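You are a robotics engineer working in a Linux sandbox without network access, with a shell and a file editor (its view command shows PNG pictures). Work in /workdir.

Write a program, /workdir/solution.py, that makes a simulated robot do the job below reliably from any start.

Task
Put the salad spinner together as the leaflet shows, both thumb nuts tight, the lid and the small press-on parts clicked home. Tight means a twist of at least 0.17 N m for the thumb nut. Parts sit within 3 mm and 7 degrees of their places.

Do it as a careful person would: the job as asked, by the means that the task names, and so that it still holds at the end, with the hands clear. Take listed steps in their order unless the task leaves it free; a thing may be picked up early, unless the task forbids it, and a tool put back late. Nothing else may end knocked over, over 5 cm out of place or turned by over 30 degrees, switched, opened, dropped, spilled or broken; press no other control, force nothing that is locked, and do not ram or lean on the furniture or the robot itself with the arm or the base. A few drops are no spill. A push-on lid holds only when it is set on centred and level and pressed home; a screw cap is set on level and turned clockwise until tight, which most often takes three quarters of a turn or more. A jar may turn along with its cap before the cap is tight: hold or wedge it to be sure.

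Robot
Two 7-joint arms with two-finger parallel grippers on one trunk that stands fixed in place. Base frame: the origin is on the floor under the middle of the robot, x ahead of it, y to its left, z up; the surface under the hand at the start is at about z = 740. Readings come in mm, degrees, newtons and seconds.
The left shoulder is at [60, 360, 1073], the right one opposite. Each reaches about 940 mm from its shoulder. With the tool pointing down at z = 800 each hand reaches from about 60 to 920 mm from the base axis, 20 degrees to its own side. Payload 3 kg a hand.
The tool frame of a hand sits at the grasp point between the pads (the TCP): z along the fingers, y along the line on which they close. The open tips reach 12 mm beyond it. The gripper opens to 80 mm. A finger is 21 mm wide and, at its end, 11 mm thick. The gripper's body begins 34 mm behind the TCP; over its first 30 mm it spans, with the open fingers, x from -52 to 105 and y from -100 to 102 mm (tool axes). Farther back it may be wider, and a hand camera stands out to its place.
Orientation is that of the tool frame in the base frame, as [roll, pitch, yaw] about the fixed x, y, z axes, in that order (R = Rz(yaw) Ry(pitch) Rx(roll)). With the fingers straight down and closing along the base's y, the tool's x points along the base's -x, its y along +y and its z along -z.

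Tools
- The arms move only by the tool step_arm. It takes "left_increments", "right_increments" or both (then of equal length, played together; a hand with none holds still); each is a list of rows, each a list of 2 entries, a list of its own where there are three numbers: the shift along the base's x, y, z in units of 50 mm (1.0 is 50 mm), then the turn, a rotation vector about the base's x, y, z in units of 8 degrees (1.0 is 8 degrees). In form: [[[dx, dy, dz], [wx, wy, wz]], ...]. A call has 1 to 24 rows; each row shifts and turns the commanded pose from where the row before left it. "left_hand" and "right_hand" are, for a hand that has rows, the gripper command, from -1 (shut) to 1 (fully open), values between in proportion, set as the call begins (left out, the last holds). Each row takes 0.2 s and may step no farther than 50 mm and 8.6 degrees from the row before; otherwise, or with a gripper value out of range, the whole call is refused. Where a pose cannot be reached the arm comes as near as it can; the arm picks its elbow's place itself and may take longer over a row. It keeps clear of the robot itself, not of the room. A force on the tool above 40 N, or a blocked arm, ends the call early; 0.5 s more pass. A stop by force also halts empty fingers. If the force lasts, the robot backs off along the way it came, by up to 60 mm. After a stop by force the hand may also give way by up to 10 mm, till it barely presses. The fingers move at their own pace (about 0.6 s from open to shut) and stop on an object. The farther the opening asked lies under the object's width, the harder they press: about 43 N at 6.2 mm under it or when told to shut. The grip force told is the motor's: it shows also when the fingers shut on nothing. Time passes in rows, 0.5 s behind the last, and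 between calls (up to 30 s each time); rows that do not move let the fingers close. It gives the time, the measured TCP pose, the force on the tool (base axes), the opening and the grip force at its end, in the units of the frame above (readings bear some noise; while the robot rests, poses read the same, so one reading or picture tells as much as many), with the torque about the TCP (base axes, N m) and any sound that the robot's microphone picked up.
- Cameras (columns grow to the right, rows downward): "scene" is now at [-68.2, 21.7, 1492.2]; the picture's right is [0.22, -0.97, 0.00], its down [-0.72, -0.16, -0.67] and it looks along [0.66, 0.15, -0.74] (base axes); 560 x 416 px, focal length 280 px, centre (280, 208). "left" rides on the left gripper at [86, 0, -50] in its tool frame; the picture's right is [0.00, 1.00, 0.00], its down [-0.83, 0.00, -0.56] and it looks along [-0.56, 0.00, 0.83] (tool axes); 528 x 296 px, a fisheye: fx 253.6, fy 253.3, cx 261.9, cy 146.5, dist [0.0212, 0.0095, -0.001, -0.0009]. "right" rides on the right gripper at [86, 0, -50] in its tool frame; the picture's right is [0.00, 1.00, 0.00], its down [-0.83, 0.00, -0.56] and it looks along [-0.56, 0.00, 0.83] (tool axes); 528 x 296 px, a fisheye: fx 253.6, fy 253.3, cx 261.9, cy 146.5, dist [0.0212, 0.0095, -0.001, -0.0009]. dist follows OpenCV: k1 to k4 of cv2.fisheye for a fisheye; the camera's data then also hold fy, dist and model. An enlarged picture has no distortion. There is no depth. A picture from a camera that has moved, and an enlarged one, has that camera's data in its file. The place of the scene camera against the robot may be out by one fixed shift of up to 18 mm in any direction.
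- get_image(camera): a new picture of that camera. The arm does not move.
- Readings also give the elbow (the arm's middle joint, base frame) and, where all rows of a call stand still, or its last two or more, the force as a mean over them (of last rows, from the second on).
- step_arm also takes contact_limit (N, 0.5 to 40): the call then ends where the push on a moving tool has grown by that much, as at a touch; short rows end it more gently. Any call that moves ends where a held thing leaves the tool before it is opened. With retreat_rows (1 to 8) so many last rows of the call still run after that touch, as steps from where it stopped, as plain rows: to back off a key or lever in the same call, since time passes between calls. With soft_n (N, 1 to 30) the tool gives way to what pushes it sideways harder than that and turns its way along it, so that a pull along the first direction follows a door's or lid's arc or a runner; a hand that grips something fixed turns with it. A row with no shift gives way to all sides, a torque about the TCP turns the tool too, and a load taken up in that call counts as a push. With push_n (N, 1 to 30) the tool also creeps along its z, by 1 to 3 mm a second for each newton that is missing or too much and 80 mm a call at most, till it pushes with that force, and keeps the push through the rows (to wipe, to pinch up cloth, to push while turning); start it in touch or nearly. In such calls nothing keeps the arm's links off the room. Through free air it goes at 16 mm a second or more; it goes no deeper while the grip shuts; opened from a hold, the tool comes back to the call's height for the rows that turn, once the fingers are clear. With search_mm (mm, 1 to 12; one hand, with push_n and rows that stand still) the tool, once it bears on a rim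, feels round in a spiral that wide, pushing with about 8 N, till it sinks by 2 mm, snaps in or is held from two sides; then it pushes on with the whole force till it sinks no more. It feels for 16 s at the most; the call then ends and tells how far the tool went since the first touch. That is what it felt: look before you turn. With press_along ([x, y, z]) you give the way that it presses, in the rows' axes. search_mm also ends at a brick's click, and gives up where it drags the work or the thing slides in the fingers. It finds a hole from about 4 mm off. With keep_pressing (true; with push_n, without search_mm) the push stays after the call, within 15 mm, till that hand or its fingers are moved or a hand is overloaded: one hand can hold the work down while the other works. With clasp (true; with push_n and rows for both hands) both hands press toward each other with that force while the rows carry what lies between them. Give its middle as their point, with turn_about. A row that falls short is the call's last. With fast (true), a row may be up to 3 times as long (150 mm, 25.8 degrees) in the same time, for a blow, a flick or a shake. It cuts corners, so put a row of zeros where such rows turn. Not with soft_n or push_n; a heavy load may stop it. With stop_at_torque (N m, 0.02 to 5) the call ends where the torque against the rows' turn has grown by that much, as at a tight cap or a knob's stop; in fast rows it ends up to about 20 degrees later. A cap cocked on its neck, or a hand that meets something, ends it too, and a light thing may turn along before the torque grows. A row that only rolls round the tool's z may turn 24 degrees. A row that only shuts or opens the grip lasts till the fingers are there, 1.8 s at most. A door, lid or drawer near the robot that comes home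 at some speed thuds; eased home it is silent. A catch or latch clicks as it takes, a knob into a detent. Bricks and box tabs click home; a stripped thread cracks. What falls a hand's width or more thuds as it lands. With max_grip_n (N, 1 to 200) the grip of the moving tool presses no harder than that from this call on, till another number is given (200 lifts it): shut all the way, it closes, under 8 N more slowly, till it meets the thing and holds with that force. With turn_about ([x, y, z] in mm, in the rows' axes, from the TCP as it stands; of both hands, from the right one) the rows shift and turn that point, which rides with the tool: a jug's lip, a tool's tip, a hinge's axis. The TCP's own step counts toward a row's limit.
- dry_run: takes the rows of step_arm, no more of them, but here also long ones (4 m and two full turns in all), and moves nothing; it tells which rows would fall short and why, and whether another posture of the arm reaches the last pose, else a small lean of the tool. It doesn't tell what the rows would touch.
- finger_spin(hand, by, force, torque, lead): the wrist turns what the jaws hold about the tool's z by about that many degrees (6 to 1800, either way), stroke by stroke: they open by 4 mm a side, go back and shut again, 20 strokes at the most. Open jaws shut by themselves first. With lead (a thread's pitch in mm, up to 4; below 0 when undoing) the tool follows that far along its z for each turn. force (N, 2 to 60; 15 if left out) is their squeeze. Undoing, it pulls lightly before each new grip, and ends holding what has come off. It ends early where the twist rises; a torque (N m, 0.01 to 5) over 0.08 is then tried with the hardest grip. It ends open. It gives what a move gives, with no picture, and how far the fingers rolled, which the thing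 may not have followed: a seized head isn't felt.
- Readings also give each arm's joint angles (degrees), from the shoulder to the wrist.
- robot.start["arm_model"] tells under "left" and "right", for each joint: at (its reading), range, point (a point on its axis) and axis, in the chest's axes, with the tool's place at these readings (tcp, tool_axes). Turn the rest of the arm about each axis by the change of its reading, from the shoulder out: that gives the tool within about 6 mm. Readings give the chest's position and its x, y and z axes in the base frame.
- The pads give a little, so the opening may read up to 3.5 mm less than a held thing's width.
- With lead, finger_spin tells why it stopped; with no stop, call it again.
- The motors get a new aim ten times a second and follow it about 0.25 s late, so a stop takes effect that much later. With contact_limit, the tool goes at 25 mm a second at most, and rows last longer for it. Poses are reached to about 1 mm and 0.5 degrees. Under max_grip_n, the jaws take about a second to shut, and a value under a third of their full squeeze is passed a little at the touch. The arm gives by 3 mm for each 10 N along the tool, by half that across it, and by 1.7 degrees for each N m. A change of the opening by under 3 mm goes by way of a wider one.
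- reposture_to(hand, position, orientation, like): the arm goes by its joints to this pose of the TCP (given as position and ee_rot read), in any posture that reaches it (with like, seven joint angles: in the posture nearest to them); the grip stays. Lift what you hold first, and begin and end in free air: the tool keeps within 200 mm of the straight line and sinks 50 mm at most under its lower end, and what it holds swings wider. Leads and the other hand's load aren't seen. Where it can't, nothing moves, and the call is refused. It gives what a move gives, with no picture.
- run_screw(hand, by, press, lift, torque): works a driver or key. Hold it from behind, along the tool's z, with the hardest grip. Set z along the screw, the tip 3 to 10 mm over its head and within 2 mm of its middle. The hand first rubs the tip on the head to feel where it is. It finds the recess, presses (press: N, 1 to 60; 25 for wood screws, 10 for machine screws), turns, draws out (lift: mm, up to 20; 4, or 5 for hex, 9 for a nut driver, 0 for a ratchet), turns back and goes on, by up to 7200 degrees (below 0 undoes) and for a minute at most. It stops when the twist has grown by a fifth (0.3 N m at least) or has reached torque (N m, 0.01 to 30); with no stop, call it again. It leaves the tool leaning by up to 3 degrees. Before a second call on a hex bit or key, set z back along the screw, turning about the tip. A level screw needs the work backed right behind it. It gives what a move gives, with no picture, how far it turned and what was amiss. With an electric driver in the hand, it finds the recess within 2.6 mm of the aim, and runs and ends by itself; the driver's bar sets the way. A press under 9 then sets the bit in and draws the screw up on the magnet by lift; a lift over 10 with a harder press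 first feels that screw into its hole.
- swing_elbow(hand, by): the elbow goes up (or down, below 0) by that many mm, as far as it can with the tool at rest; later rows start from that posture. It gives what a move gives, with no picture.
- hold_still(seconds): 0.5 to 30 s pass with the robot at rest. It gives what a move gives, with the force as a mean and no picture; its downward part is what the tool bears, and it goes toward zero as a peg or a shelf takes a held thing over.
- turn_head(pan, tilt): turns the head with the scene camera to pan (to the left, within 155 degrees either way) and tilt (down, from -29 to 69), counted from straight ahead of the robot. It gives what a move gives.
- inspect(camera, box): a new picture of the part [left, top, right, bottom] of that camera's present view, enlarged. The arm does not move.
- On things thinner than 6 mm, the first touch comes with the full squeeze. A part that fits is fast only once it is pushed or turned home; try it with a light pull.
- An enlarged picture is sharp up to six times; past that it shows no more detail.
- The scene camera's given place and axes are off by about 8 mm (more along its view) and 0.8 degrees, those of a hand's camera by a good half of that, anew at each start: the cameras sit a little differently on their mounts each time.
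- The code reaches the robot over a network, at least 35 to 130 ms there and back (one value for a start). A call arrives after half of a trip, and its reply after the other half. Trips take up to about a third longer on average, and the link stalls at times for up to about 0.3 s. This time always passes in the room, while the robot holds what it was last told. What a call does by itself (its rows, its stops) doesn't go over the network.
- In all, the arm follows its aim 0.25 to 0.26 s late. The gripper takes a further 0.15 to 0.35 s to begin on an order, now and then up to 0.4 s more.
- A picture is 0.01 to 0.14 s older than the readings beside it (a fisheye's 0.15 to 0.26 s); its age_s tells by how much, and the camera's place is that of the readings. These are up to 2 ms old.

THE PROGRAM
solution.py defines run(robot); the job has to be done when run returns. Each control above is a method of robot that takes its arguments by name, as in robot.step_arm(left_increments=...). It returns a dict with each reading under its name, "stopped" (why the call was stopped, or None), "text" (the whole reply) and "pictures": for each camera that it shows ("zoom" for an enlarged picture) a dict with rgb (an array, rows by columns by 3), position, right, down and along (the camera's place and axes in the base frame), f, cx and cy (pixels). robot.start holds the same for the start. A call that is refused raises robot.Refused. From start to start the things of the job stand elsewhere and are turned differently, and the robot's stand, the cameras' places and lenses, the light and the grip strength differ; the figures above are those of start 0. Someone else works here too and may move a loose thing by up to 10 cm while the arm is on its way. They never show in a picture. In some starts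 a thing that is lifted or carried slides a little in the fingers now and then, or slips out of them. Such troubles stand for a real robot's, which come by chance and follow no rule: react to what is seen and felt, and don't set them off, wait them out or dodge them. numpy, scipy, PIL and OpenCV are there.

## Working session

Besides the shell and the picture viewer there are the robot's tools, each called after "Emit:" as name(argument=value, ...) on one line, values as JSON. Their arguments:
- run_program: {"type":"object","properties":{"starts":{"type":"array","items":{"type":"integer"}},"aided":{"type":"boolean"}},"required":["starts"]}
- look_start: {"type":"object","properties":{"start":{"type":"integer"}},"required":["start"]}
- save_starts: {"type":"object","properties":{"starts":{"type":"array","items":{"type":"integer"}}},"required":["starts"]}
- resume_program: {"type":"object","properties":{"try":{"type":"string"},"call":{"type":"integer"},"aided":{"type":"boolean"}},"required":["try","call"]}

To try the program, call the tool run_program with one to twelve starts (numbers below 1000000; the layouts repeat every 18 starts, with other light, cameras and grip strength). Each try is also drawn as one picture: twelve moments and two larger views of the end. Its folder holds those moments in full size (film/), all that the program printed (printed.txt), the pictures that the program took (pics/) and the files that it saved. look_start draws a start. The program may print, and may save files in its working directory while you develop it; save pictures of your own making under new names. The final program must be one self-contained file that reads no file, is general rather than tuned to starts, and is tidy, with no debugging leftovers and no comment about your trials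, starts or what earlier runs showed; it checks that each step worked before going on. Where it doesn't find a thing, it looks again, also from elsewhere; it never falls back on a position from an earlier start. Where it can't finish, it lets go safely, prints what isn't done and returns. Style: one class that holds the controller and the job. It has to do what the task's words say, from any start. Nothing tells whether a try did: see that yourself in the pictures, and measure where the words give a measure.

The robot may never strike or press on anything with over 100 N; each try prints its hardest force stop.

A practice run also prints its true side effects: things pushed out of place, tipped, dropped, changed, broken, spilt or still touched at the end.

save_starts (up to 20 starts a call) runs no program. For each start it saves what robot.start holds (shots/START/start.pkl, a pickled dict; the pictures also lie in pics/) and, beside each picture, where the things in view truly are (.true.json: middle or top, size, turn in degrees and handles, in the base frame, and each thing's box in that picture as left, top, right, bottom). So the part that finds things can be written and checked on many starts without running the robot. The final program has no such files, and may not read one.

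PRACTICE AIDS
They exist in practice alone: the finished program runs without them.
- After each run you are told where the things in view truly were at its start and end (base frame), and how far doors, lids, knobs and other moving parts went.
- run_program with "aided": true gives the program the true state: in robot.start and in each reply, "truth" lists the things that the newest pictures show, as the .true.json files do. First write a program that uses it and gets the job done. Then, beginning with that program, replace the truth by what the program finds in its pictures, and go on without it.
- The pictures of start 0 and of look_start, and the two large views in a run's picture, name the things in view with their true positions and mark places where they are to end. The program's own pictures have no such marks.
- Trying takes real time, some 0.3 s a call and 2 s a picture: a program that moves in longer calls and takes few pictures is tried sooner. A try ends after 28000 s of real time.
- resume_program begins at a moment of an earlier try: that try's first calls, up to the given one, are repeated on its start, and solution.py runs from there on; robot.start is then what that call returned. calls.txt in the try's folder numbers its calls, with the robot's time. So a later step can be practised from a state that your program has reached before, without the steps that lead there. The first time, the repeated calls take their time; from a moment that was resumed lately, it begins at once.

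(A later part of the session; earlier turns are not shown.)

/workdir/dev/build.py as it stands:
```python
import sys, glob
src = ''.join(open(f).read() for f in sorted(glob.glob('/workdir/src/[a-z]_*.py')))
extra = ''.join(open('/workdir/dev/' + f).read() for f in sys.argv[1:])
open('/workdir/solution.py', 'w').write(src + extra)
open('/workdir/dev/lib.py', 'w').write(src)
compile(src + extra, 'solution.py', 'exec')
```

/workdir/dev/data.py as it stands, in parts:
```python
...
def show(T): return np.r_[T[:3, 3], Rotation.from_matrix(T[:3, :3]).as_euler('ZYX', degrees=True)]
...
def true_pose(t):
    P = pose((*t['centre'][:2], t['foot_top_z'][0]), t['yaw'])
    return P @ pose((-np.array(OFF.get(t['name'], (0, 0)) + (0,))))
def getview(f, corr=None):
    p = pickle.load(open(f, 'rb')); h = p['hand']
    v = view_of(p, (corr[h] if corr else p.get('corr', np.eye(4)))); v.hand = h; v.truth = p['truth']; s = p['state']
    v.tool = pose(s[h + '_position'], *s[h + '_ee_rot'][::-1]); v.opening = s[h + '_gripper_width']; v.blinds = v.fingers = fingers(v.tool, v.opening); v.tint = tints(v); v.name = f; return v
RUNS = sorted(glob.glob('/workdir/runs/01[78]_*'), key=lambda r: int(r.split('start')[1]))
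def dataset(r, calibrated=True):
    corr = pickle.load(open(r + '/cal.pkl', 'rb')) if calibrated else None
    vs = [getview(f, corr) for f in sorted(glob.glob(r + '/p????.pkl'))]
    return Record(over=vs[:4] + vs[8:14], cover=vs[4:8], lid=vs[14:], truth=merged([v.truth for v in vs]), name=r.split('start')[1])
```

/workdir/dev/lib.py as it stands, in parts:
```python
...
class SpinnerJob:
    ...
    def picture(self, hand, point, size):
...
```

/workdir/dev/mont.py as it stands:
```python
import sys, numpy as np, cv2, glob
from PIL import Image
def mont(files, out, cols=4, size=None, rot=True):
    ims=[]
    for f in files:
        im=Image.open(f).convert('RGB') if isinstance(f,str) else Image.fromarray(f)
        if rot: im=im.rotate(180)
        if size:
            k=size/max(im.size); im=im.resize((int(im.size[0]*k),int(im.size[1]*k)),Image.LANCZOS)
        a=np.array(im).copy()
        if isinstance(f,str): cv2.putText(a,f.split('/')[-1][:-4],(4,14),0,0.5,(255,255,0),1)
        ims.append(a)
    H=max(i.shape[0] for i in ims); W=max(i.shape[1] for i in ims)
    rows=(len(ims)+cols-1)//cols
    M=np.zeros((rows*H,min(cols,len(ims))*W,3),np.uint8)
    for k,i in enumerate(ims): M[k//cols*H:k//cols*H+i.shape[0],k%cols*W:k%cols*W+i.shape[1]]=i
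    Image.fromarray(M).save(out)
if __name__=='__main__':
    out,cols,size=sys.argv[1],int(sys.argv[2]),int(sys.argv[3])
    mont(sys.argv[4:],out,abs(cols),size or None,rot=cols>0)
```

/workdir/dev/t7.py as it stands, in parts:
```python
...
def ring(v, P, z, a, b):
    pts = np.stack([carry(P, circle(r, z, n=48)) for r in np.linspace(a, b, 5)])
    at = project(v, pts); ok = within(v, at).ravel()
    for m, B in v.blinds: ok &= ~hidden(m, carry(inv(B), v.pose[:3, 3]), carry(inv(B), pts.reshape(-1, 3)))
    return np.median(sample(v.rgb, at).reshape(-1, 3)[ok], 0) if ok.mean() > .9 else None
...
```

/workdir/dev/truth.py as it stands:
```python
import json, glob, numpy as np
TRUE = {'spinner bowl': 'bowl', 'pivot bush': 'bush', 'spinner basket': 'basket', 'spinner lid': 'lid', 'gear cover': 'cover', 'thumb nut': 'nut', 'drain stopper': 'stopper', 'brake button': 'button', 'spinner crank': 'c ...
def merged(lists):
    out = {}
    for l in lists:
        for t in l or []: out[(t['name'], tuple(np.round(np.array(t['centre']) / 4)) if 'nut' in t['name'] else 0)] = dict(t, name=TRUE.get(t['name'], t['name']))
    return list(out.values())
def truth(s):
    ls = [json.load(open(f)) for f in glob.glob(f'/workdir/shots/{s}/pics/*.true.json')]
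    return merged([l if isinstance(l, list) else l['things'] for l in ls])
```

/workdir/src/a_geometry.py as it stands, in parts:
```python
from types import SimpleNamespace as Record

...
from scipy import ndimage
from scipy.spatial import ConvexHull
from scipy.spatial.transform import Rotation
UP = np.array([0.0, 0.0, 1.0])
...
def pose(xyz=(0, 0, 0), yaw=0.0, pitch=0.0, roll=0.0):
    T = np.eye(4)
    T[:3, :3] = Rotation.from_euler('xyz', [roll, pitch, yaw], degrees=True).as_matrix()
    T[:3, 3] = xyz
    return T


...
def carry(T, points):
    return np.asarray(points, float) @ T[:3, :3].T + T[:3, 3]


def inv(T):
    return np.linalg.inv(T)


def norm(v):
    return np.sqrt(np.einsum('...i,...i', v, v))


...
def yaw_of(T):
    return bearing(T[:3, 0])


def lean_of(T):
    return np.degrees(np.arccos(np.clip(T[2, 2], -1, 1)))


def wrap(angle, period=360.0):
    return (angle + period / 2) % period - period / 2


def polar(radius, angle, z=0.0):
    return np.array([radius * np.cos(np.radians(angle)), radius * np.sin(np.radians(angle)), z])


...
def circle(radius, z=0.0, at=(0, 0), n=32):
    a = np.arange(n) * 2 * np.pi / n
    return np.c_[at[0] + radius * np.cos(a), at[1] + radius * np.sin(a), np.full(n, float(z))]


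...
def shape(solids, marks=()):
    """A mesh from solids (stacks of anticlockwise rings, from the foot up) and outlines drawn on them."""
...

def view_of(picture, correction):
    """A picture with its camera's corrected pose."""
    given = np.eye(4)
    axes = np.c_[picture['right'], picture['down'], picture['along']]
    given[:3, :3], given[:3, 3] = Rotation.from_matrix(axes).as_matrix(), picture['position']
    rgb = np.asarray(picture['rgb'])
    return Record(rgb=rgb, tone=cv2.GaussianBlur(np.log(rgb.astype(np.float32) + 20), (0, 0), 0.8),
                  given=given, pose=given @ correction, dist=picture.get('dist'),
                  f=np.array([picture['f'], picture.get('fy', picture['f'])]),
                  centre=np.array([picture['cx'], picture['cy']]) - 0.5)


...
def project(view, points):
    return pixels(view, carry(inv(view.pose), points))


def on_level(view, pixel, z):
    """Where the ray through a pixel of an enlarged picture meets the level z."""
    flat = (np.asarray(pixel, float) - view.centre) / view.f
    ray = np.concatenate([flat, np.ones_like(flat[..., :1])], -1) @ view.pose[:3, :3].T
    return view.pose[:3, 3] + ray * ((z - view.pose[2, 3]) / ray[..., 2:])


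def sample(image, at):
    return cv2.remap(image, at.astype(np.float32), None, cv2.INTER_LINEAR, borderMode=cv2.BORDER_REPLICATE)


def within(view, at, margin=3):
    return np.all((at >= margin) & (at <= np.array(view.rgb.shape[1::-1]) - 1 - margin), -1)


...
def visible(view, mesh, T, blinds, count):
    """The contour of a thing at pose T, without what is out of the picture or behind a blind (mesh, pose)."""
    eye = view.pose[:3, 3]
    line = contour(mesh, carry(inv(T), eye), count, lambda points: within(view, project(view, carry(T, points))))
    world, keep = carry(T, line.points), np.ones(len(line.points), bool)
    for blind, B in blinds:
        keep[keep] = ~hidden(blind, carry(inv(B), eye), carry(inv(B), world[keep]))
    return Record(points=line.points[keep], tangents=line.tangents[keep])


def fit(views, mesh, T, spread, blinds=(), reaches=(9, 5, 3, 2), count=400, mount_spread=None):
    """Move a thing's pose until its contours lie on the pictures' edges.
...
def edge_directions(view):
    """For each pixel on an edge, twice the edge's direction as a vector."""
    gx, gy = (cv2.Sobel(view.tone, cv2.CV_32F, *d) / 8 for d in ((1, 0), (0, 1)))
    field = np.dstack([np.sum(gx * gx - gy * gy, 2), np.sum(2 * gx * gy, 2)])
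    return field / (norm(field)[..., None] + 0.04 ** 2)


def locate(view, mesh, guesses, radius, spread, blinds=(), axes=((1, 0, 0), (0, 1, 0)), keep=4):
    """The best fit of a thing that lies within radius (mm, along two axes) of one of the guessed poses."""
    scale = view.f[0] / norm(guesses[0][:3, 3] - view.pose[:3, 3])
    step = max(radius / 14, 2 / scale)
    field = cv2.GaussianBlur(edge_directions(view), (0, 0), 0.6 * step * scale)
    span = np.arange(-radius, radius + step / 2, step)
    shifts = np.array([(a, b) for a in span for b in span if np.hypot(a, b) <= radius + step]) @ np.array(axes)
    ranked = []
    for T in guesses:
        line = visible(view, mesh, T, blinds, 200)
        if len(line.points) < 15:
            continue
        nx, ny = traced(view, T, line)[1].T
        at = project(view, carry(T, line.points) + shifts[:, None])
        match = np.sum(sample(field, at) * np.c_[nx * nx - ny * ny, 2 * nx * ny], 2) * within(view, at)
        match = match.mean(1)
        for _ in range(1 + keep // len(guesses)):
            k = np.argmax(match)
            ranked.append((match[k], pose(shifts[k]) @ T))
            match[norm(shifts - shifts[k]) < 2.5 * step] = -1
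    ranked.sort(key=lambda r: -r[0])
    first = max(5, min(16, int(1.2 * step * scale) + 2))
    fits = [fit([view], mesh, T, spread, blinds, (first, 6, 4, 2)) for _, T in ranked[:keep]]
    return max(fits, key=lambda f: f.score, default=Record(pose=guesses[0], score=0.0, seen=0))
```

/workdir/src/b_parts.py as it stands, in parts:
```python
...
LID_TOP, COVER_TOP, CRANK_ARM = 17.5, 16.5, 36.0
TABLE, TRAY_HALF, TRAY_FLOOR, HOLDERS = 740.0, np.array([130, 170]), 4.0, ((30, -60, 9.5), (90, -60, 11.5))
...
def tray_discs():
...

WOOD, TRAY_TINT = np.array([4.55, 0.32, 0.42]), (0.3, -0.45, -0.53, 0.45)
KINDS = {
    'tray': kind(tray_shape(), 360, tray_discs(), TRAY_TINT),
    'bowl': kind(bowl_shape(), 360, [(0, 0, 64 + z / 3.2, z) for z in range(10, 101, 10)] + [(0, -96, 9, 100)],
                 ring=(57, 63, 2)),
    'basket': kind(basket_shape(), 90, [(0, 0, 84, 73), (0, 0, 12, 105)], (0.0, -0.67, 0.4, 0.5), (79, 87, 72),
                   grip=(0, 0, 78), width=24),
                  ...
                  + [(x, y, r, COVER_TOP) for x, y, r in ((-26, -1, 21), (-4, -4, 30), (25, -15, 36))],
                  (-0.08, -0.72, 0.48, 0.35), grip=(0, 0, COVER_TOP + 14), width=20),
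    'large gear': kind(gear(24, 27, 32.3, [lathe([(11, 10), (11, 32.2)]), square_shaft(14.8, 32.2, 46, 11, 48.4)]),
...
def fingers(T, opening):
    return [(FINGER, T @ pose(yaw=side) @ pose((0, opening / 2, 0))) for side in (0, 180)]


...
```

View /workdir/v/m.png

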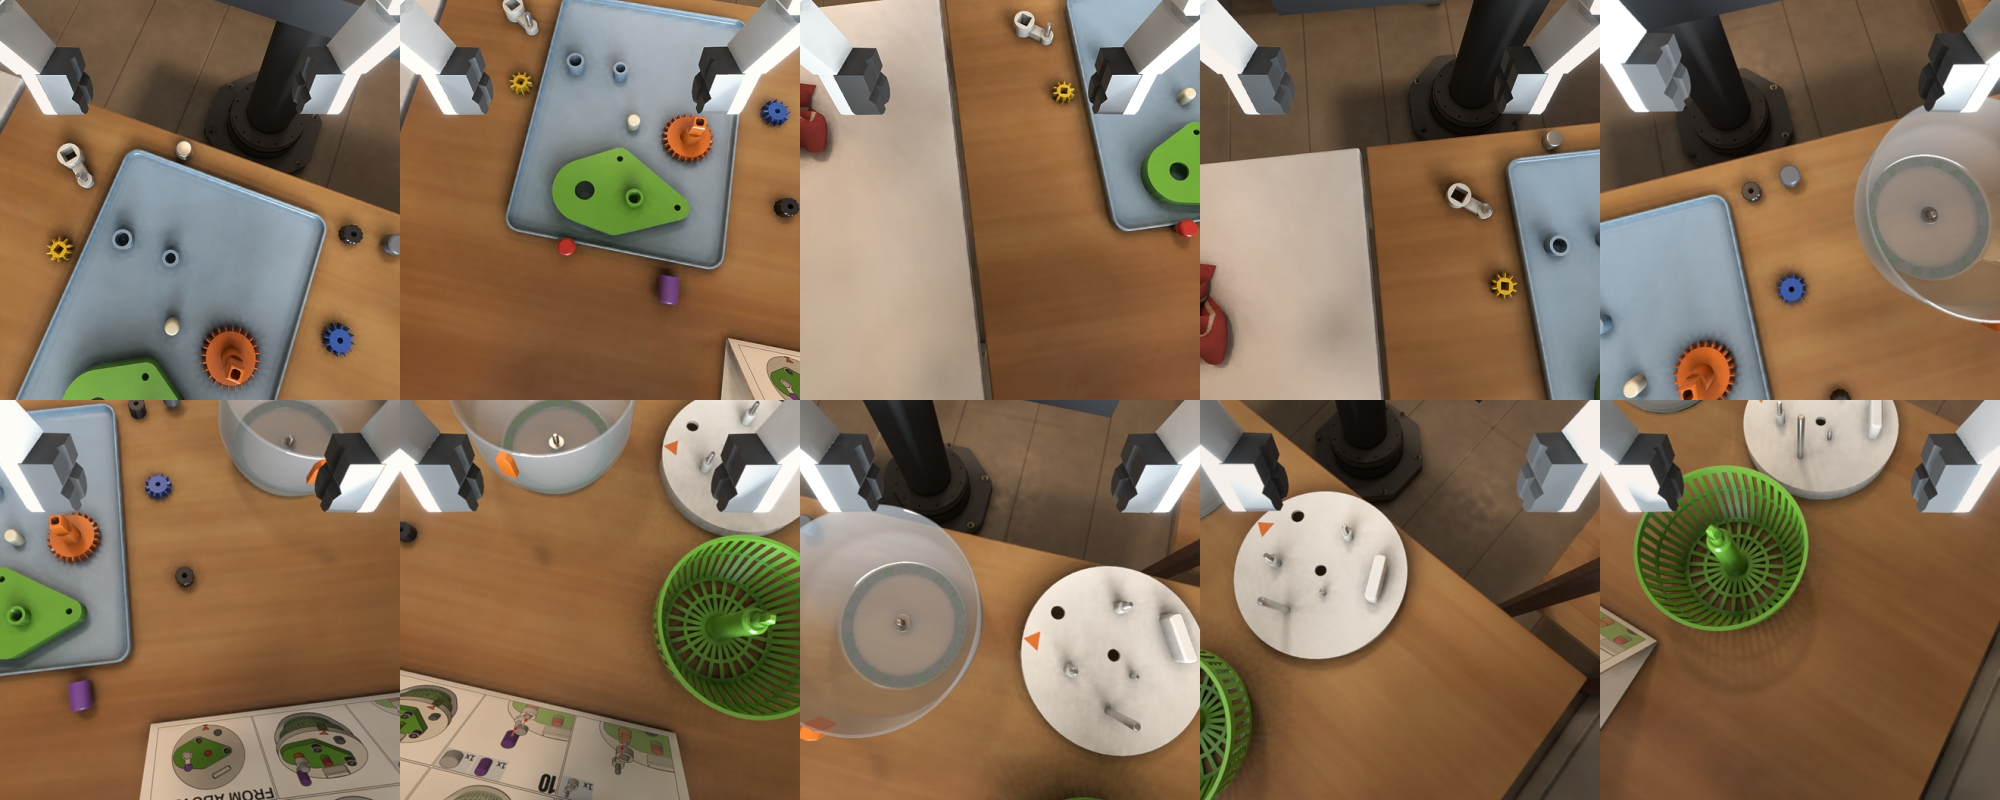

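```bash
cd /workdir && python - <<'E'
import re
p='src/a_geometry.py'; s=open(p).read()
s=s.replace('''def view_of(picture, correction):
    """A picture with its camera's corrected pose."""''','''def view_of(picture, correction, blinds=()):
    """A picture with its camera's corrected pose and the blinds (mesh, pose) that stand in it."""''')
s=s.replace('''given=given, pose=given @ correction, dist=picture.get('dist'),''','''given=given, pose=given @ correction, blinds=list(blinds), dist=picture.get('dist'),''')
s=s.replace('''    for blind, B in blinds:
        keep[keep]''','''    for blind, B in [*view.blinds, *blinds]:
        keep[keep]''')
s=s.replace('''without what is out of the picture or behind a blind (mesh, pose).''','''without what is out of the picture or behind a blind.''')
s=s.replace('''def locate(view, mesh, guesses, radius, spread, blinds=(), axes=((1, 0, 0), (0, 1, 0)), keep=4):''','''def locate(view, mesh, guesses, radius, spread, blinds=(), axes=((1, 0, 0), (0, 1, 0)), keep=3, count=400):''')
s=s.replace('''    field = cv2.GaussianBlur(edge_directions(view), (0, 0), 0.6 * step * scale)
''','''    if not hasattr(view, 'directions'):
        view.directions = edge_directions(view)
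    field = cv2.GaussianBlur(view.directions, (0, 0), 0.6 * step * scale)
''')
s=s.replace('''(first, 6, 4, 2)) for _, T in ranked[:keep]]''','''(first, 6, 4, 2), count) for _, T in ranked[:keep]]''')
s=s.replace("line = visible(view, mesh, T, blinds, 200)","line = visible(view, mesh, T, blinds, count // 2)")
open(p,'w').write(s)
E
cat > src/c_survey.py <<'E'


# ---------------------------------------------------------------- finding things in pictures from above

def tints(view):
    """Each pixel's brightness, redness and yellowness against those of the table."""
    r, g, b = np.log(cv2.GaussianBlur(view.rgb, (0, 0), 1).astype(np.float32) + 8).transpose(2, 0, 1)
    tint = np.dstack([(r + g + b) / 3, r - g, g - b])
    some, wood = tint[::4, ::4].reshape(-1, 3), WOOD
    for width in (0.3, 0.2, 0.15):
        weight = np.exp(-norm((some - wood) / [3 * width, width, width]) ** 2)
        wood = (weight @ some + 50 * wood) / (weight.sum() + 50)
    return (tint - wood).astype(np.float32)


def likeness(view, points, *wanted):
    """How like the nearest of the wanted tints the picture is at some points (0 to 1)."""
    if not hasattr(view, 'tint'):
        view.tint = tints(view)
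    tint = sample(view.tint, project(view, points))
    spreads = [[w[3], *(0.09 + 0.1 * np.abs(w[1:3] + WOOD[1:]))] for w in wanted]
    return np.max([np.exp(-0.5 * norm((tint - w[:3]) / s) ** 2) for w, s in zip(wanted, spreads)], 0)


def unhidden(view, points, blinds=()):
    """Which points lie in the picture and clear of the blinds' outlines."""
    covered = np.zeros(view.rgb.shape[:2], np.uint8)
    for mesh, T in [*view.blinds, *blinds]:
        outline = cv2.convexHull(np.clip(project(view, carry(T, mesh.points)), -3000, 3000).astype(np.int32))
        cv2.fillConvexPoly(covered, outline, 1)
    at = project(view, points)
    return within(view, at) & (sample(covered, at) == 0)


def mosaic(views, points, *wanted):
    """The likeness of some points to the wanted tints, as a mean over the pictures that show them."""
    seen = [unhidden(view, points) for view in views]
    return sum(s * likeness(view, points, *wanted) for s, view in zip(seen, views)) / (sum(seen) + 0.01)


def level_grid(centre, half, step, z):
    span = np.arange(-half, half + step / 2, step)
    x, y = np.meshgrid(span + centre[0], span + centre[1])
    return np.dstack([x, y, np.full_like(x, z)])


def rings_round(middle, radii, n=32):
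    return np.stack([circle(r, n=n) for r in radii]) + middle


def round_spots(view, ring):
    """The roundish outlines of that size (least and greatest radius, height), each as (clearness, middle)."""
    least, most, height = ring
    step = 1 if most < 40 else 2
    grid = level_grid(on_level(view, view.centre, TABLE), 260, step, TABLE + height)
    tone = sample(cv2.GaussianBlur(view.tone, (0, 0), 0.5 * step), project(view, grid))
    gx, gy = (cv2.Sobel(tone, cv2.CV_32F, *d) / 8 for d in ((1, 0), (0, 1)))
    xx, xy, yy = np.sum(gx * gx, 2), np.sum(gx * gy, 2), np.sum(gy * gy, 2)
    scale, total = (unhidden(view, grid) / (xx + yy + 0.045 ** 2)).astype(np.float32), 0
    for angle in range(0, 180, 15):
        c, s = map(float, polar(1, angle)[:2])
        across = ((c * c * xx + 2 * c * s * xy + s * s * yy) * scale) ** 3
        for side in (-1, 1):
            shifted = [cv2.warpAffine(across, np.array([[1, 0, round(r * c)], [0, 1, round(r * s)]], float),
                                      across.shape, flags=cv2.INTER_NEAREST)
                       for r in side * np.arange(least / step, most / step + 0.1)]
            total = total + np.max(shifted, 0) / 24
    total = cv2.GaussianBlur(total, (0, 0), 1.5)
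    peaks = (total == cv2.dilate(total, np.ones((21, 21)))) & (total > 0.25)
    return list(zip(total[peaks], grid[peaks]))


def by_colour(views, part, floor):
    """The pose at which a large part's outline holds most of its colour, and its surroundings least."""
    grid, options = level_grid((650, 150), 750, 5, floor + part.ring[2]), []
    votes, half = mosaic(views, grid, part.tint), int(part.radius / 5) + 6
    for yaw in range(0, 1 if part.ring[0] else 360, 5):
        inside = np.zeros((2 * half + 1,) * 2, np.uint8)
        outline = carry(pose(yaw=yaw), part.mesh.points)[:, :2] / 5 + half
        cv2.fillConvexPoly(inside, cv2.convexHull(outline.round().astype(np.int32)), 1)
        around = cv2.dilate(inside, np.ones((7, 7))) - inside
        match = cv2.filter2D(votes, -1, inside / inside.sum() - around / around.sum(), borderType=cv2.BORDER_CONSTANT)
        options.append((match.max(), yaw, grid.reshape(-1, 3)[match.argmax()]))
    _, yaw, at = max(options, key=lambda option: option[0])
    return pose((*at[:2], floor), yaw)


def large_thing(views, name, floor=TABLE):
    """The best fit of the tray, the bowl, the basket, the lid or the cover."""
    part, fits = KINDS[name], []
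    if part.tint:
        guesses = [by_colour(views, part, floor)]
    else:
        spots = sorted((spot for view in views for spot in round_spots(view, part.ring)), key=lambda spot: -spot[0])
        guesses = [pose((*at[:2], floor)) for _, at in spots[:4]]
    for T in guesses:
        turns = {'tray': (0, 180), 'basket': (0, 30, 60)}.get(name, (0,))
        if name in MARKS:
            radius, z = MARKS[name]
            marked = mosaic(views, rings_round(T[:3, 3] + z * UP, radius + np.arange(-6, 7, 3), 180), MARK_TINT).sum(0)
            turns = [2 * np.argmax(ndimage.uniform_filter1d(marked, 5, mode='wrap')) + 90]
        shown = [unhidden(view, carry(T, part.mesh.points)[None]).mean() for view in views]
        best = [view for view, share in zip(views, shown) if share >= 0.8 * max(shown)]
        fits += [fit(best, part.mesh, T @ pose(yaw=turn), [8, 8, 0, 0, 0, 4], reaches=(14, 9, 5, 3, 2)) for turn in turns]
    return max(fits, key=lambda f: f.score, default=Record(score=0.0))


def floor_at(tray, at):
    return TABLE + TRAY_FLOOR * np.all(np.abs(carry(inv(tray), (*at[:2], 0))[:2]) < TRAY_HALF)


def middle_of(name, T):
    return carry(T, KINDS[name].height / 2 * UP)


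def resting(name, at, yaw, tilt=0.0):
    """The pose of a part that rests on the level at[2], with its middle over at."""
    T = pose(yaw=yaw, pitch=tilt)
    return pose(at - np.r_[middle_of(name, T)[:2], carry(T, KINDS[name].mesh.points)[:, 2].min() * (tilt > 0)]) @ T


def refit(view, name, at, radius, tilts=(0,), blinds=(), count=400):
    """The best fit of a part that rests near a point, turned in any way."""
    part, guesses = KINDS[name], []
    for tilt in tilts:
        yaws = np.arange(0, 360, 15) if tilt else np.arange(0, part.period or 1, 6 if 'gear' in name else 10)
        guesses += [resting(name, at, yaw, tilt) for yaw in yaws]
    return locate(view, part.mesh, guesses, radius, [4, 4, 0, 0, 0, 8], blinds, keep=2, count=count)


def small_things(views, wanted, tray, known):
    """Fits of the wanted small parts (a list of kinds), away from the known things (kind, pose)."""
    found, wanted = [], list(wanted)
    large = [(KINDS[name].mesh, T) for name, T in known if KINDS[name].radius > 60]
    taken = [(carry(tray, (x, y, 0)), r) for x, y, r in HOLDERS]
    taken += [(middle_of(name, T), KINDS[name].discs[0, 2]) for name, T in known if KINDS[name].radius < 60]
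    spots = {ring: [(view, clearness, at) for view in views for clearness, at in round_spots(view, ring)
                    if unhidden(view, at[None, None], large)] for ring in {KINDS[name].ring for name in wanted}}

    def free(at):
        return all(norm(at[:2] - middle[:2]) > radius + 4 for middle, radius in taken)

    def colouring(view, part, at):
        own = likeness(view, rings_round(at, np.linspace(0.2, 0.9, 5) * part.discs[0, 2]), part.tint).mean()
        ground = likeness(view, rings_round(at, part.discs[0, 2] + np.array([14, 19, 24])), WOOD_TINT, TRAY_TINT).mean()
        return min(1.0, 0.1 + 2 * own) * min(1.0, 0.1 + 2.5 * ground)

    for lying, enough in ((False, 0.55), (True, 0.5), (False, 0.4), (True, 0.35)):
        sightings = []
        for name in dict.fromkeys(wanted):
            part = KINDS[name]
            tilts = part.rests if lying else (0,)
            ranked = sorted(((clearness * colouring(view, part, at), view, at) for view, clearness, at in spots[part.ring]
                             if tilts and free(at)), key=lambda spot: -spot[0])
            for promise, view, at in ranked[:10]:
                if promise > 0.4 * ranked[0][0]:
                    near = carry(pose(at), part.height / 4 * UP * 0)
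                    f = refit(view, name, np.r_[near[:2], floor_at(tray, at)], 9, tilts, count=160)
                    shown = unhidden(view, carry(f.pose, part.mesh.points)[None], large).mean()
                    f.kind, f.worth = name, f.score * colouring(view, part, middle_of(name, f.pose)) ** 0.5 * shown ** 2
                    f.view = view
                    sightings.append(f)
        for f in sorted(sightings, key=lambda f: -f.worth):
            if f.worth > enough and f.kind in wanted and free(middle_of(f.kind, f.pose)):
                wanted.remove(f.kind)
                found.append(f)
                taken += [(carry(f.pose, (x, y, KINDS[f.kind].height / 2)), r) for x, y, r, _ in KINDS[f.kind].discs]
    return found
E
python - <<'E'
p='/workdir/src/b_parts.py'; s=open(p).read()
s=s.replace('''WOOD, TRAY_TINT = np.array([4.55, 0.32, 0.42]), (0.3, -0.45, -0.53, 0.45)
''','''WOOD = np.array([4.55, 0.32, 0.42])
WOOD_TINT, TRAY_TINT, MARK_TINT = (0, 0, 0, 0.6), (0.3, -0.45, -0.53, 0.45), (0.15, 0.34, 0.35, 0.45)
MARKS = {'bowl': (98, 92), 'lid': (88, LID_TOP)}
''')
s=s.replace("tray_discs(), TRAY_TINT),","tray_discs(), TRAY_TINT, (0, 0, TRAY_FLOOR)),")
s=s.replace("ring=(57, 63, 2)),","ring=(91, 97, 100)),")
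s=s.replace("(-0.08, -0.72, 0.48, 0.35), grip","(-0.08, -0.72, 0.48, 0.35), (0, 0, COVER_TOP), grip")
open(p,'w').write(s)
p='/workdir/dev/data.py'; s=open(p).read()
s=s.replace("v.blinds = v.fingers = fingers(v.tool, v.opening); v.tint = tints(v);","v.blinds = fingers(v.tool, v.opening);")
open(p,'w').write(s)
E
cd dev && cat > t9.py <<'E'
from data import *
from multiprocessing import Pool
cv2.setNumThreads(1)
def err(name, P, truth):
    ts = [t for t in truth if t['name'] == name]
    t = min(ts, key=lambda t: norm(t['centre'][:2] - P[:2, 3]))
    if t['tilt'] > 5 or lean_of(P) > 5: return norm(middle_of(name, P)[:2] - t['centre'][:2]), lean_of(P) - t['tilt']
    return norm(true_pose(t)[:2, 3] - P[:2, 3]), wrap(yaw_of(P) - t['yaw'], KINDS[name].period or 1e-3)
def one(r):
    D = dataset(r); t0 = time.time(); out = []; known = []
    for n in ('tray', 'bowl', 'basket', 'lid', 'cover'):
        f = large_thing(D.over, n, TABLE + 4 * (n == 'cover')); out.append((n, f.score, *err(n, f.pose, D.truth)))
        if n == 'tray': tray = f.pose
        else: known.append((n, f.pose))
    t1 = time.time()
    want = [n for n in KINDS if KINDS[n].radius < 60] + ['nut']
    for f in small_things(D.over, want, tray, known):
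        want.remove(f.kind); out.append((f.kind, f.worth, *err(f.kind, f.pose, D.truth)))
    return D.name, out, want, t1 - t0, time.time() - t1
if __name__ == '__main__':
    R = Pool(2).map(one, RUNS)
    for name, out, want, a, b in R: print(name, 'missing', want, '%.1f %.1f s' % (a, b), [(n, *np.round([s, d, y], 2).tolist()) for n, s, d, y in out if d > 3 or abs(y) > 5 or s < 0.55])
    for n in KINDS:
        x = np.array([o[1:] for r in R for o in r[1] if o[0] == n]); print(n, 'score', np.percentile(x[:, 0], [0, 50]), 'off', np.percentile(x[:, 1], [50, 100]))
E
export OMP_NUM_THREADS=1 OPENBLAS_NUM_THREADS=1; python build.py && timeout 550 python t9.py
```

```text
0 missing [] 4.6 29.5 s [('bowl', 0.51, 1.27, -0.48), ('bush', 0.86, 208.73, 0.0), ('cap', 0.72, 273.04, 0.0), ('stopper', 0.39, 207.53, 60.0)]
1 missing [] 5.7 16.7 s [('basket', 0.15, 689.74, -34.26), ('large gear', 0.67, 1.35, -15.51)]
2 missing [] 5.1 24.5 s [('basket', 0.75, 0.61, 15.83), ('large gear', 0.8, 1.09, 15.01)]
3 missing [] 8.2 19.6 s [('basket', 0.17, 740.38, 21.99)]
4 missing [] 5.1 16.8 s [('basket', 0.18, 619.5, -37.66), ('large gear', 0.68, 0.42, 15.44)]
5 missing [] 5.4 20.5 s [('bowl', 0.55, 0.29, 0.1), ('nut', 0.87, 4.17, -0.0), ('large gear', 0.76, 0.96, -30.02), ('crank', 0.73, 3.14, 1.31), ('idler gear', 0.64, 3.52, 0.32)]
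6 missing [] 5.2 20.4 s [('basket', 0.18, 626.52, 19.14), ('nut', 0.89, 3.04, -0.0), ('nut', 0.89, 3.16, -0.0)]
7 missing [] 4.9 21.0 s [('bowl', 0.46, 1.11, -0.13), ('basket', 0.14, 650.86, 30.23), ('small gear', 0.76, 0.38, -72.28)]
8 missing [] 3.9 15.5 s [('bowl', 0.54, 1.26, -0.34), ('basket', 0.15, 736.63, -27.83), ('nut', 0.91, 3.7, -0.0), ('small gear', 0.75, 2.4, 72.4), ('stopper', 0.74, 3.85, -58.0), ('large gear', 0.71, 0.93, 44.83), ('cap', 0.59, 498.83, 90.0)]
9 missing [] 5.3 20.4 s [('bowl', 0.51, 0.98, -0.28), ('small gear', 0.75, 0.65, 71.25), ('large gear', 0.74, 0.69, 29.78)]
10 missing [] 5.1 19.8 s [('tray', 0.7, 3.38, 0.14), ('bowl', 0.51, 0.53, -0.86), ('basket', 0.56, 0.15, 10.02), ('nut', 0.93, 3.6, 0.0), ('nut', 0.68, 3.08, -0.0)]
13 missing [] 3.7 16.2 s [('bowl', 0.54, 1.73, -0.23), ('basket', 0.24, 628.98, -37.17)]
14 missing [] 5.3 19.2 s [('basket', 0.24, 694.59, -26.28), ('small gear', 0.76, 2.07, 72.78)]
15 missing [] 4.0 16.8 s [('bowl', 0.49, 1.13, 0.04), ('basket', 0.21, 693.22, 38.87)]
16 missing [] 4.4 17.9 s []
tray score [0.58 0.76] off [0.88 3.38]
bowl score [0.46 0.55] off [1.11 2.09]
basket score [0.14 0.24] off [626.52 740.38]
lid score [0.56 0.78] off [0.74 1.64]
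cover score [0.58 0.81] off [0.93 2.73]
large gear score [0.58 0.76] off [0.96 2.78]
crank score [0.68 0.79] off [1.13 3.14]
idler gear score [0.64 0.8 ] off [1.06 3.52]
small gear score [0.65 0.76] off [0.79 2.4 ]
bush score [0.67 0.9 ] off [  1.38 208.73]
nut score [0.68 0.9 ] off [1.4  4.17]
stopper score [0.39 0.74] off [  1.11 207.53]
button score [0.65 0.8 ] off [1.31 2.31]
grip score [0.7  0.92] off [1.15 2.99]
cap score [0.57 0.78] off [  1.24 498.83]
```

```bash
cd /workdir/dev && export OMP_NUM_THREADS=1 OPENBLAS_NUM_THREADS=1 && python - <<'E'
from data import *
ims=[]
for k in (0,8,3,12):
    D = dataset(RUNS[k])
    for n in ('cap','stopper','bush'):
        t=[t for t in D.truth if t['name']==n][0]; c=np.array(t['centre']); row=[]
        for v in D.over:
            if unhidden(v,c[None,None]):
                u=project(v,c); im=cv2.getRectSubPix(v.rgb,(56,56),tuple(map(float,u))); im=cv2.resize(im,(140,140),interpolation=cv2.INTER_CUBIC); cv2.putText(im,D.name+n,(2,12),0,.45,(255,255,0),1); row.append(im)
        ims+=(row+[np.zeros((140,140,3),np.uint8)]*4)[:4]
        print(D.name,n,c)
mont(ims,'/workdir/v/m.png',12,rot=False)
E
```

```text
0 cap [ 455. -128.  746.]
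0 stopper [478. 144. 751.]
0 bush [653. -65. 752.]
8 cap [ 702. -382.  746.]
8 stopper [ 581. -313.  751.]
8 bush [ 464. -139.  748.]
3 cap [ 546. -256.  750.]
3 stopper [ 635. -322.  755.]
3 bush [ 595. -133.  752.]
14 cap [ 464. -237.  746.]
14 stopper [ 499. -137.  755.]
14 bush [792. 100. 748.]
```

View /workdir/v/m.png

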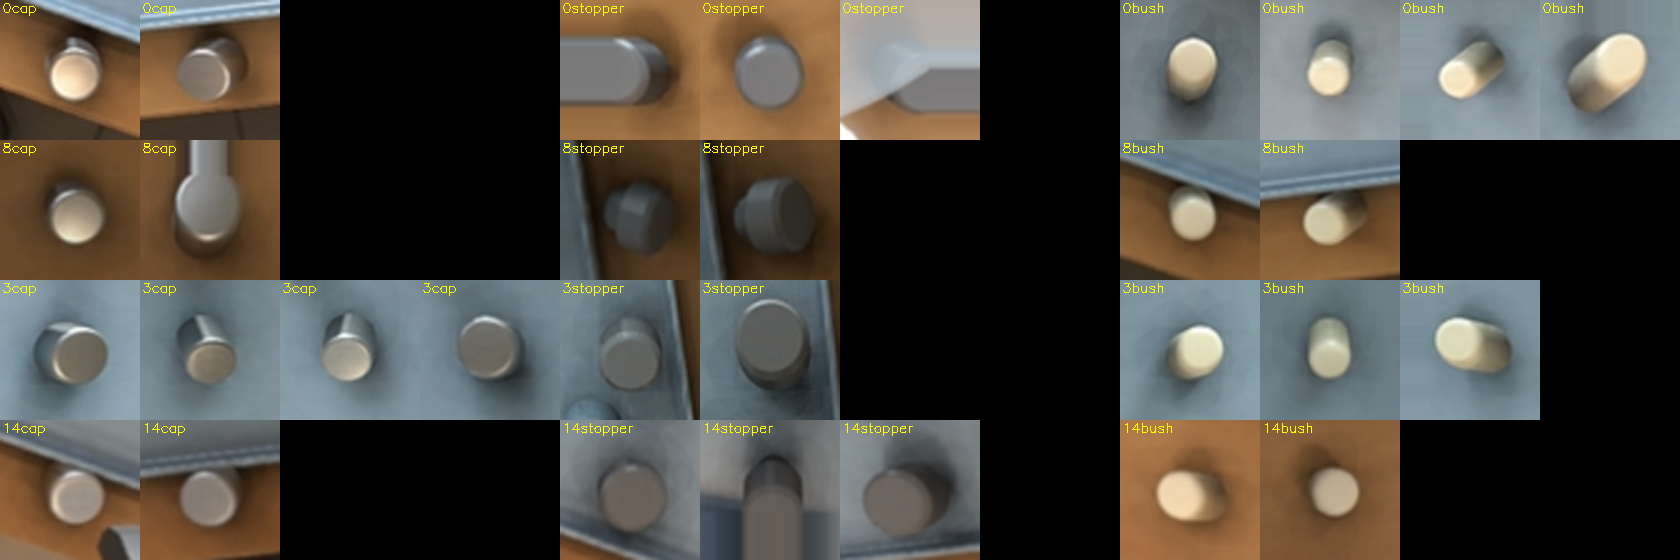

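```bash
cd /workdir && python - <<'E'
p='src/c_survey.py'; s=open(p).read()
s=s[:s.index('def small_things')]+'''def colouring(view, part, at):
    """How well a place shows a part's colour, with table or tray round it (0 to 1)."""
    radius = part.discs[0, 2]
    own = likeness(view, rings_round(at, np.linspace(0.2, 0.9, 5) * radius), part.tint).mean()
    ground = likeness(view, rings_round(at, radius + np.array([14, 19, 24])), WOOD_TINT, TRAY_TINT).mean()
    return min(1.0, 0.1 + 2 * own) * min(1.0, 0.1 + 2.5 * ground)


def judged(views, name, at, radius=9):
    """The best fit of a small part near a point, standing or lying, with its worth over the pictures."""
    part, best = KINDS[name], Record(worth=0.0)
    for tilt in (0, *part.rests):
        if best.worth < 0.8:
            f = refit(views[0], name, at, radius, (tilt,), count=160)
            fits = [f] + [fit([view], part.mesh, f.pose, [3, 3, 0, 0, 0, 3], count=160) for view in views[1:]]
            colours = [colouring(view, part, middle_of(name, f.pose)) for view in views]
            worth = np.mean([g.score for g in fits]) * np.mean(colours) ** 0.5 * (0.9 if tilt else 1)
            best = max(best, Record(kind=name, pose=f.pose, worth=worth), key=lambda b: b.worth)
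    return best


def small_things(views, wanted, tray, known):
    """Fits of the wanted small parts (a list of kinds), away from the known things (kind, pose)."""
    large = [(KINDS[name].mesh, T) for name, T in known if KINDS[name].radius > 60]
    taken = [(carry(tray, (x, y, 0)), r) for x, y, r in HOLDERS]
    taken += [(middle_of(name, T), KINDS[name].discs[0, 2]) for name, T in known if KINDS[name].radius < 60]
    spots, kinds, table = [], list(dict.fromkeys(wanted)), []
    for ring in {KINDS[name].ring for name in kinds}:
        fitting = [name for name in kinds if KINDS[name].ring == ring]
        for view in views:
            spots += [(clearness * max(colouring(view, KINDS[name], at) for name in fitting), at, fitting)
                      for clearness, at in round_spots(view, ring)]
    for _, at, fitting in sorted(spots, key=lambda spot: -spot[0]):
        outline = rings_round(at, [KINDS[fitting[0]].ring[1]])
        shown = sorted((view for view in views if unhidden(view, outline, large).all()),
                       key=lambda view: norm(at - view.pose[:3, 3]))[:3]
        if not shown or any(norm(at[:2] - middle[:2]) < radius + 4 for middle, radius in taken):
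            continue
        colours = {name: np.mean([colouring(view, KINDS[name], at) for view in shown]) for name in fitting}
        fits = {name: judged(shown, name, np.r_[at[:2], floor_at(tray, at)])
                for name in fitting if colours[name] > max(0.15, 0.4 * max(colours.values()))}
        table.append([fits.get(name, Record(worth=0.0)) for name in wanted])
        best = max(table[-1], key=lambda f: f.worth)
        taken += [(at, 6)]
        if best.worth > 0.55:
            taken += [(carry(best.pose, (x, y, KINDS[best.kind].height / 2)), r) for x, y, r, _ in KINDS[best.kind].discs]
        if len(table) >= len(wanted) + 8:
            break
    worths = np.array([[f.worth for f in row] for row in table]).reshape(-1, len(wanted))
    return [table[i][k] for i, k in zip(*linear_sum_assignment(-worths)) if worths[i, k] > 0.4]
'''
s=s.replace('''    if part.tint:
        guesses = [by_colour(views, part, floor)]
    else:
        spots = sorted((spot for view in views for spot in round_spots(view, part.ring)), key=lambda spot: -spot[0])
        guesses = [pose((*at[:2], floor)) for _, at in spots[:4]]
''','''    if name in ('bowl', 'basket'):
        spots = sorted((spot for view in views for spot in round_spots(view, part.ring)), key=lambda spot: -spot[0])
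        guesses = [pose((*at[:2], floor)) for _, at in spots[:4]]
    else:
        guesses = [by_colour(views, part, floor)]
''')
open(p,'w').write(s)
p='src/a_geometry.py'; s=open(p).read()
s=s.replace("from scipy.spatial import ConvexHull","from scipy.optimize import linear_sum_assignment\nfrom scipy.spatial import ConvexHull")
open(p,'w').write(s)
p='dev/t9.py'; s=open(p).read()
s=s.replace("if d > 3 or abs(y) > 5 or s < 0.55]","if d > 4 or (abs(y) > 5 and n not in ('basket', 'small gear', 'large gear')) or s < 0.5]")
open(p,'w').write(s)
E
cd dev; export OMP_NUM_THREADS=1 OPENBLAS_NUM_THREADS=1; python build.py && timeout 550 python t9.py
```

```text
0 missing [] 7.3 24.4 s []
1 missing [] 6.7 23.6 s [('large gear', 0.49, 0.33, -15.01)]
2 missing [] 7.1 22.6 s []
3 missing [] 4.8 20.6 s []
4 missing [] 5.3 30.3 s []
5 missing [] 6.3 26.4 s []
6 missing [] 4.5 21.2 s []
7 missing [] 6.8 24.6 s [('bowl', 0.46, 1.11, -0.13)]
8 missing [] 5.2 22.6 s [('cap', 0.55, 5.14, -0.0)]
9 missing [] 5.1 22.1 s [('stopper', 0.59, 2.75, 60.0)]
10 missing [] 6.1 21.1 s [('stopper', 0.65, 3.32, 60.0)]
13 missing [] 4.9 20.0 s []
14 missing [] 4.8 18.6 s []
15 missing [] 4.5 26.0 s [('bowl', 0.49, 1.13, 0.04)]
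16 missing ['nut'] 4.9 23.4 s []
tray score [0.58 0.76] off [0.88 3.38]
bowl score [0.46 0.55] off [1.11 2.09]
basket score [0.56 0.69] off [0.76 1.74]
lid score [0.56 0.78] off [0.74 1.64]
cover score [0.58 0.81] off [0.93 2.73]
large gear score [0.49 0.73] off [0.91 2.37]
crank score [0.59 0.72] off [0.95 2.64]
idler gear score [0.6  0.72] off [1.06 2.36]
small gear score [0.62 0.73] off [0.85 1.54]
bush score [0.67 0.83] off [1.   2.84]
nut score [0.58 0.83] off [0.95 3.08]
stopper score [0.56 0.73] off [1.58 3.32]
button score [0.63 0.74] off [1.16 2.31]
grip score [0.72 0.84] off [1.26 2.05]
cap score [0.55 0.76] off [0.93 5.14]
```

```bash
cd /workdir/dev && export OMP_NUM_THREADS=1 OPENBLAS_NUM_THREADS=1 && python - <<'E' 2>&1 | cut -c1-150 | grep -v '^$' | head -48
from data import *
import cProfile, pstats, t9
D = dataset(RUNS[14])
for t in D.truth:
    if t['name'] in('nut','bowl','basket','lid'): print(t['name'], t['centre'], [ (int(unhidden(v,np.array(t['centre'])[None,None])[0,0]), project(v,np.array(t['centre'])).round()) for v in D.over if t['name']=='nut' and within(v,project(v,np.array(t['centre'])))])
pr=cProfile.Profile(); pr.enable(); t9.one(RUNS[14]); pr.disable(); pstats.Stats(pr).sort_stats('cumtime').print_stats(26)
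E
```

```text
bowl [495.0, 136.0, 790.0] []
basket [703.0, 288.0, 792.0] []
lid [497.0, 443.0, 778.0] []
nut [364.0, 70.0, 747.0] [(1, array([ 51., 341.])), (1, array([382., 382.]))]
nut [831.0, -121.0, 747.0] [(1, array([316., 188.])), (1, array([ 19., 212.]))]
         3923143 function calls in 26.727 seconds
   Ordered by: cumulative time
   List reduced from 300 to 26 due to restriction <26>
   ncalls  tottime  percall  cumtime  percall filename:lineno(function)
        1    0.000    0.000   26.727   26.727 /workdir/dev/t9.py:9(one)
        1    0.015    0.015   20.544   20.544 /workdir/dev/lib.py:642(small_things)
       40    1.551    0.039    9.284    0.232 /workdir/dev/lib.py:541(round_spots)
       43    0.004    0.000    8.562    0.199 /workdir/dev/lib.py:629(judged)
       70    0.004    0.000    7.133    0.102 /workdir/dev/lib.py:612(refit)
       70    0.324    0.005    6.962    0.099 /workdir/dev/lib.py:294(locate)
        5    0.002    0.000    5.995    1.199 /workdir/dev/lib.py:578(large_thing)
      222    0.403    0.002    5.625    0.025 /workdir/dev/lib.py:246(fit)
     3772    0.088    0.000    4.295    0.001 /workdir/dev/lib.py:621(colouring)
     2091    0.149    0.000    4.290    0.002 /workdir/dev/lib.py:236(visible)
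     3391    0.007    0.000    3.817    0.001 {built-in method builtins.max}
     3898    0.007    0.000    3.810    0.001 /workdir/dev/lib.py:651(<genexpr>)
    46379    3.586    0.000    3.586    0.000 {method 'reduce' of 'numpy.ufunc' objects}
    18550    0.052    0.000    3.365    0.000 /workdir/dev/lib.py:191(project)
     6960    3.101    0.000    3.101    0.000 {warpAffine}
     2091    0.696    0.000    2.955    0.001 /workdir/dev/lib.py:148(contour)
        3    0.021    0.007    2.479    0.826 /workdir/dev/lib.py:563(by_colour)
     7589    0.141    0.000    2.308    0.000 /workdir/dev/lib.py:537(rings_round)
     7624    0.520    0.000    2.277    0.000 /workdir/dev/lib.py:506(likeness)
     6317    0.011    0.000    2.230    0.000 {built-in method builtins.sorted}
    30241    0.638    0.000    2.031    0.000 /workdir/dev/lib.py:81(circle)
       80    0.001    0.000    1.853    0.023 /workdir/dev/lib.py:582(<genexpr>)
    22422    1.647    0.000    1.647    0.000 /workdir/dev/lib.py:181(pixels)
      630    0.034    0.000    1.638    0.003 /workdir/dev/lib.py:515(unhidden)
```

```bash
cd /workdir && python - <<'E'
p='src/c_survey.py'; s=open(p).read()
a=s.index("        across = ((c * c"); b=s.index("    total = cv2.GaussianBlur(total")
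s=s[:a]+'''        across = (c * c * xx + 2 * c * s * xy + s * s * yy) * scale
        across = np.pad(across * across * across, most)
        for side in (-1, 1):
            corners = [(most + round(r * s), most + round(r * c)) for r in side * np.arange(least, most + 1, step) / step]
            total = total + reduce(np.maximum, (across[i:i + len(grid), k:k + len(grid)] for i, k in corners)) / 24
'''+s[b:]
s=s.replace('''    return np.stack([circle(r, n=n) for r in radii]) + middle''','''    return np.multiply.outer(radii, circle(1, n=n)) + middle''')
s=s.replace("(total > 0.25)","(total > 0.3)")
open(p,'w').write(s)
p='src/a_geometry.py'; s=open(p).read()
s=s.replace("from types import","from functools import reduce\nfrom types import")
open(p,'w').write(s)
E
cd dev; export OMP_NUM_THREADS=1 OPENBLAS_NUM_THREADS=1; python build.py; python - <<'E'
from data import *
D = dataset(RUNS[14]); c=np.array([364,70,747.]); ims=[]
for v in D.over:
    if unhidden(v,c[None,None]):
        t0=time.time(); S=round_spots(v,(7,16,15)); print(time.time()-t0,[(round(float(a),2),p, colouring(v,KINDS['nut'],p)) for a,p in S if norm(p-c)<25]); f=judged([v],'nut',c-7*UP); print(f.worth, show(f.pose))
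        ims.append(cv2.resize(cv2.getRectSubPix(v.rgb,(120,120),tuple(map(float,project(v,c)))),(360,360),interpolation=cv2.INTER_CUBIC))
mont(ims,'/workdir/v/m.png',2,rot=False)
E
```

```text
0.19156813621520996 [(0.8, array([366.09,  66.11, 755.  ]), 1.0)]
0.9422712007874733 [362.46  69.09 740.    -0.37   0.     0.  ]
0.23049521446228027 []
0.16397800479785393 [362.42  69.44 740.     0.2    0.     0.  ]
```

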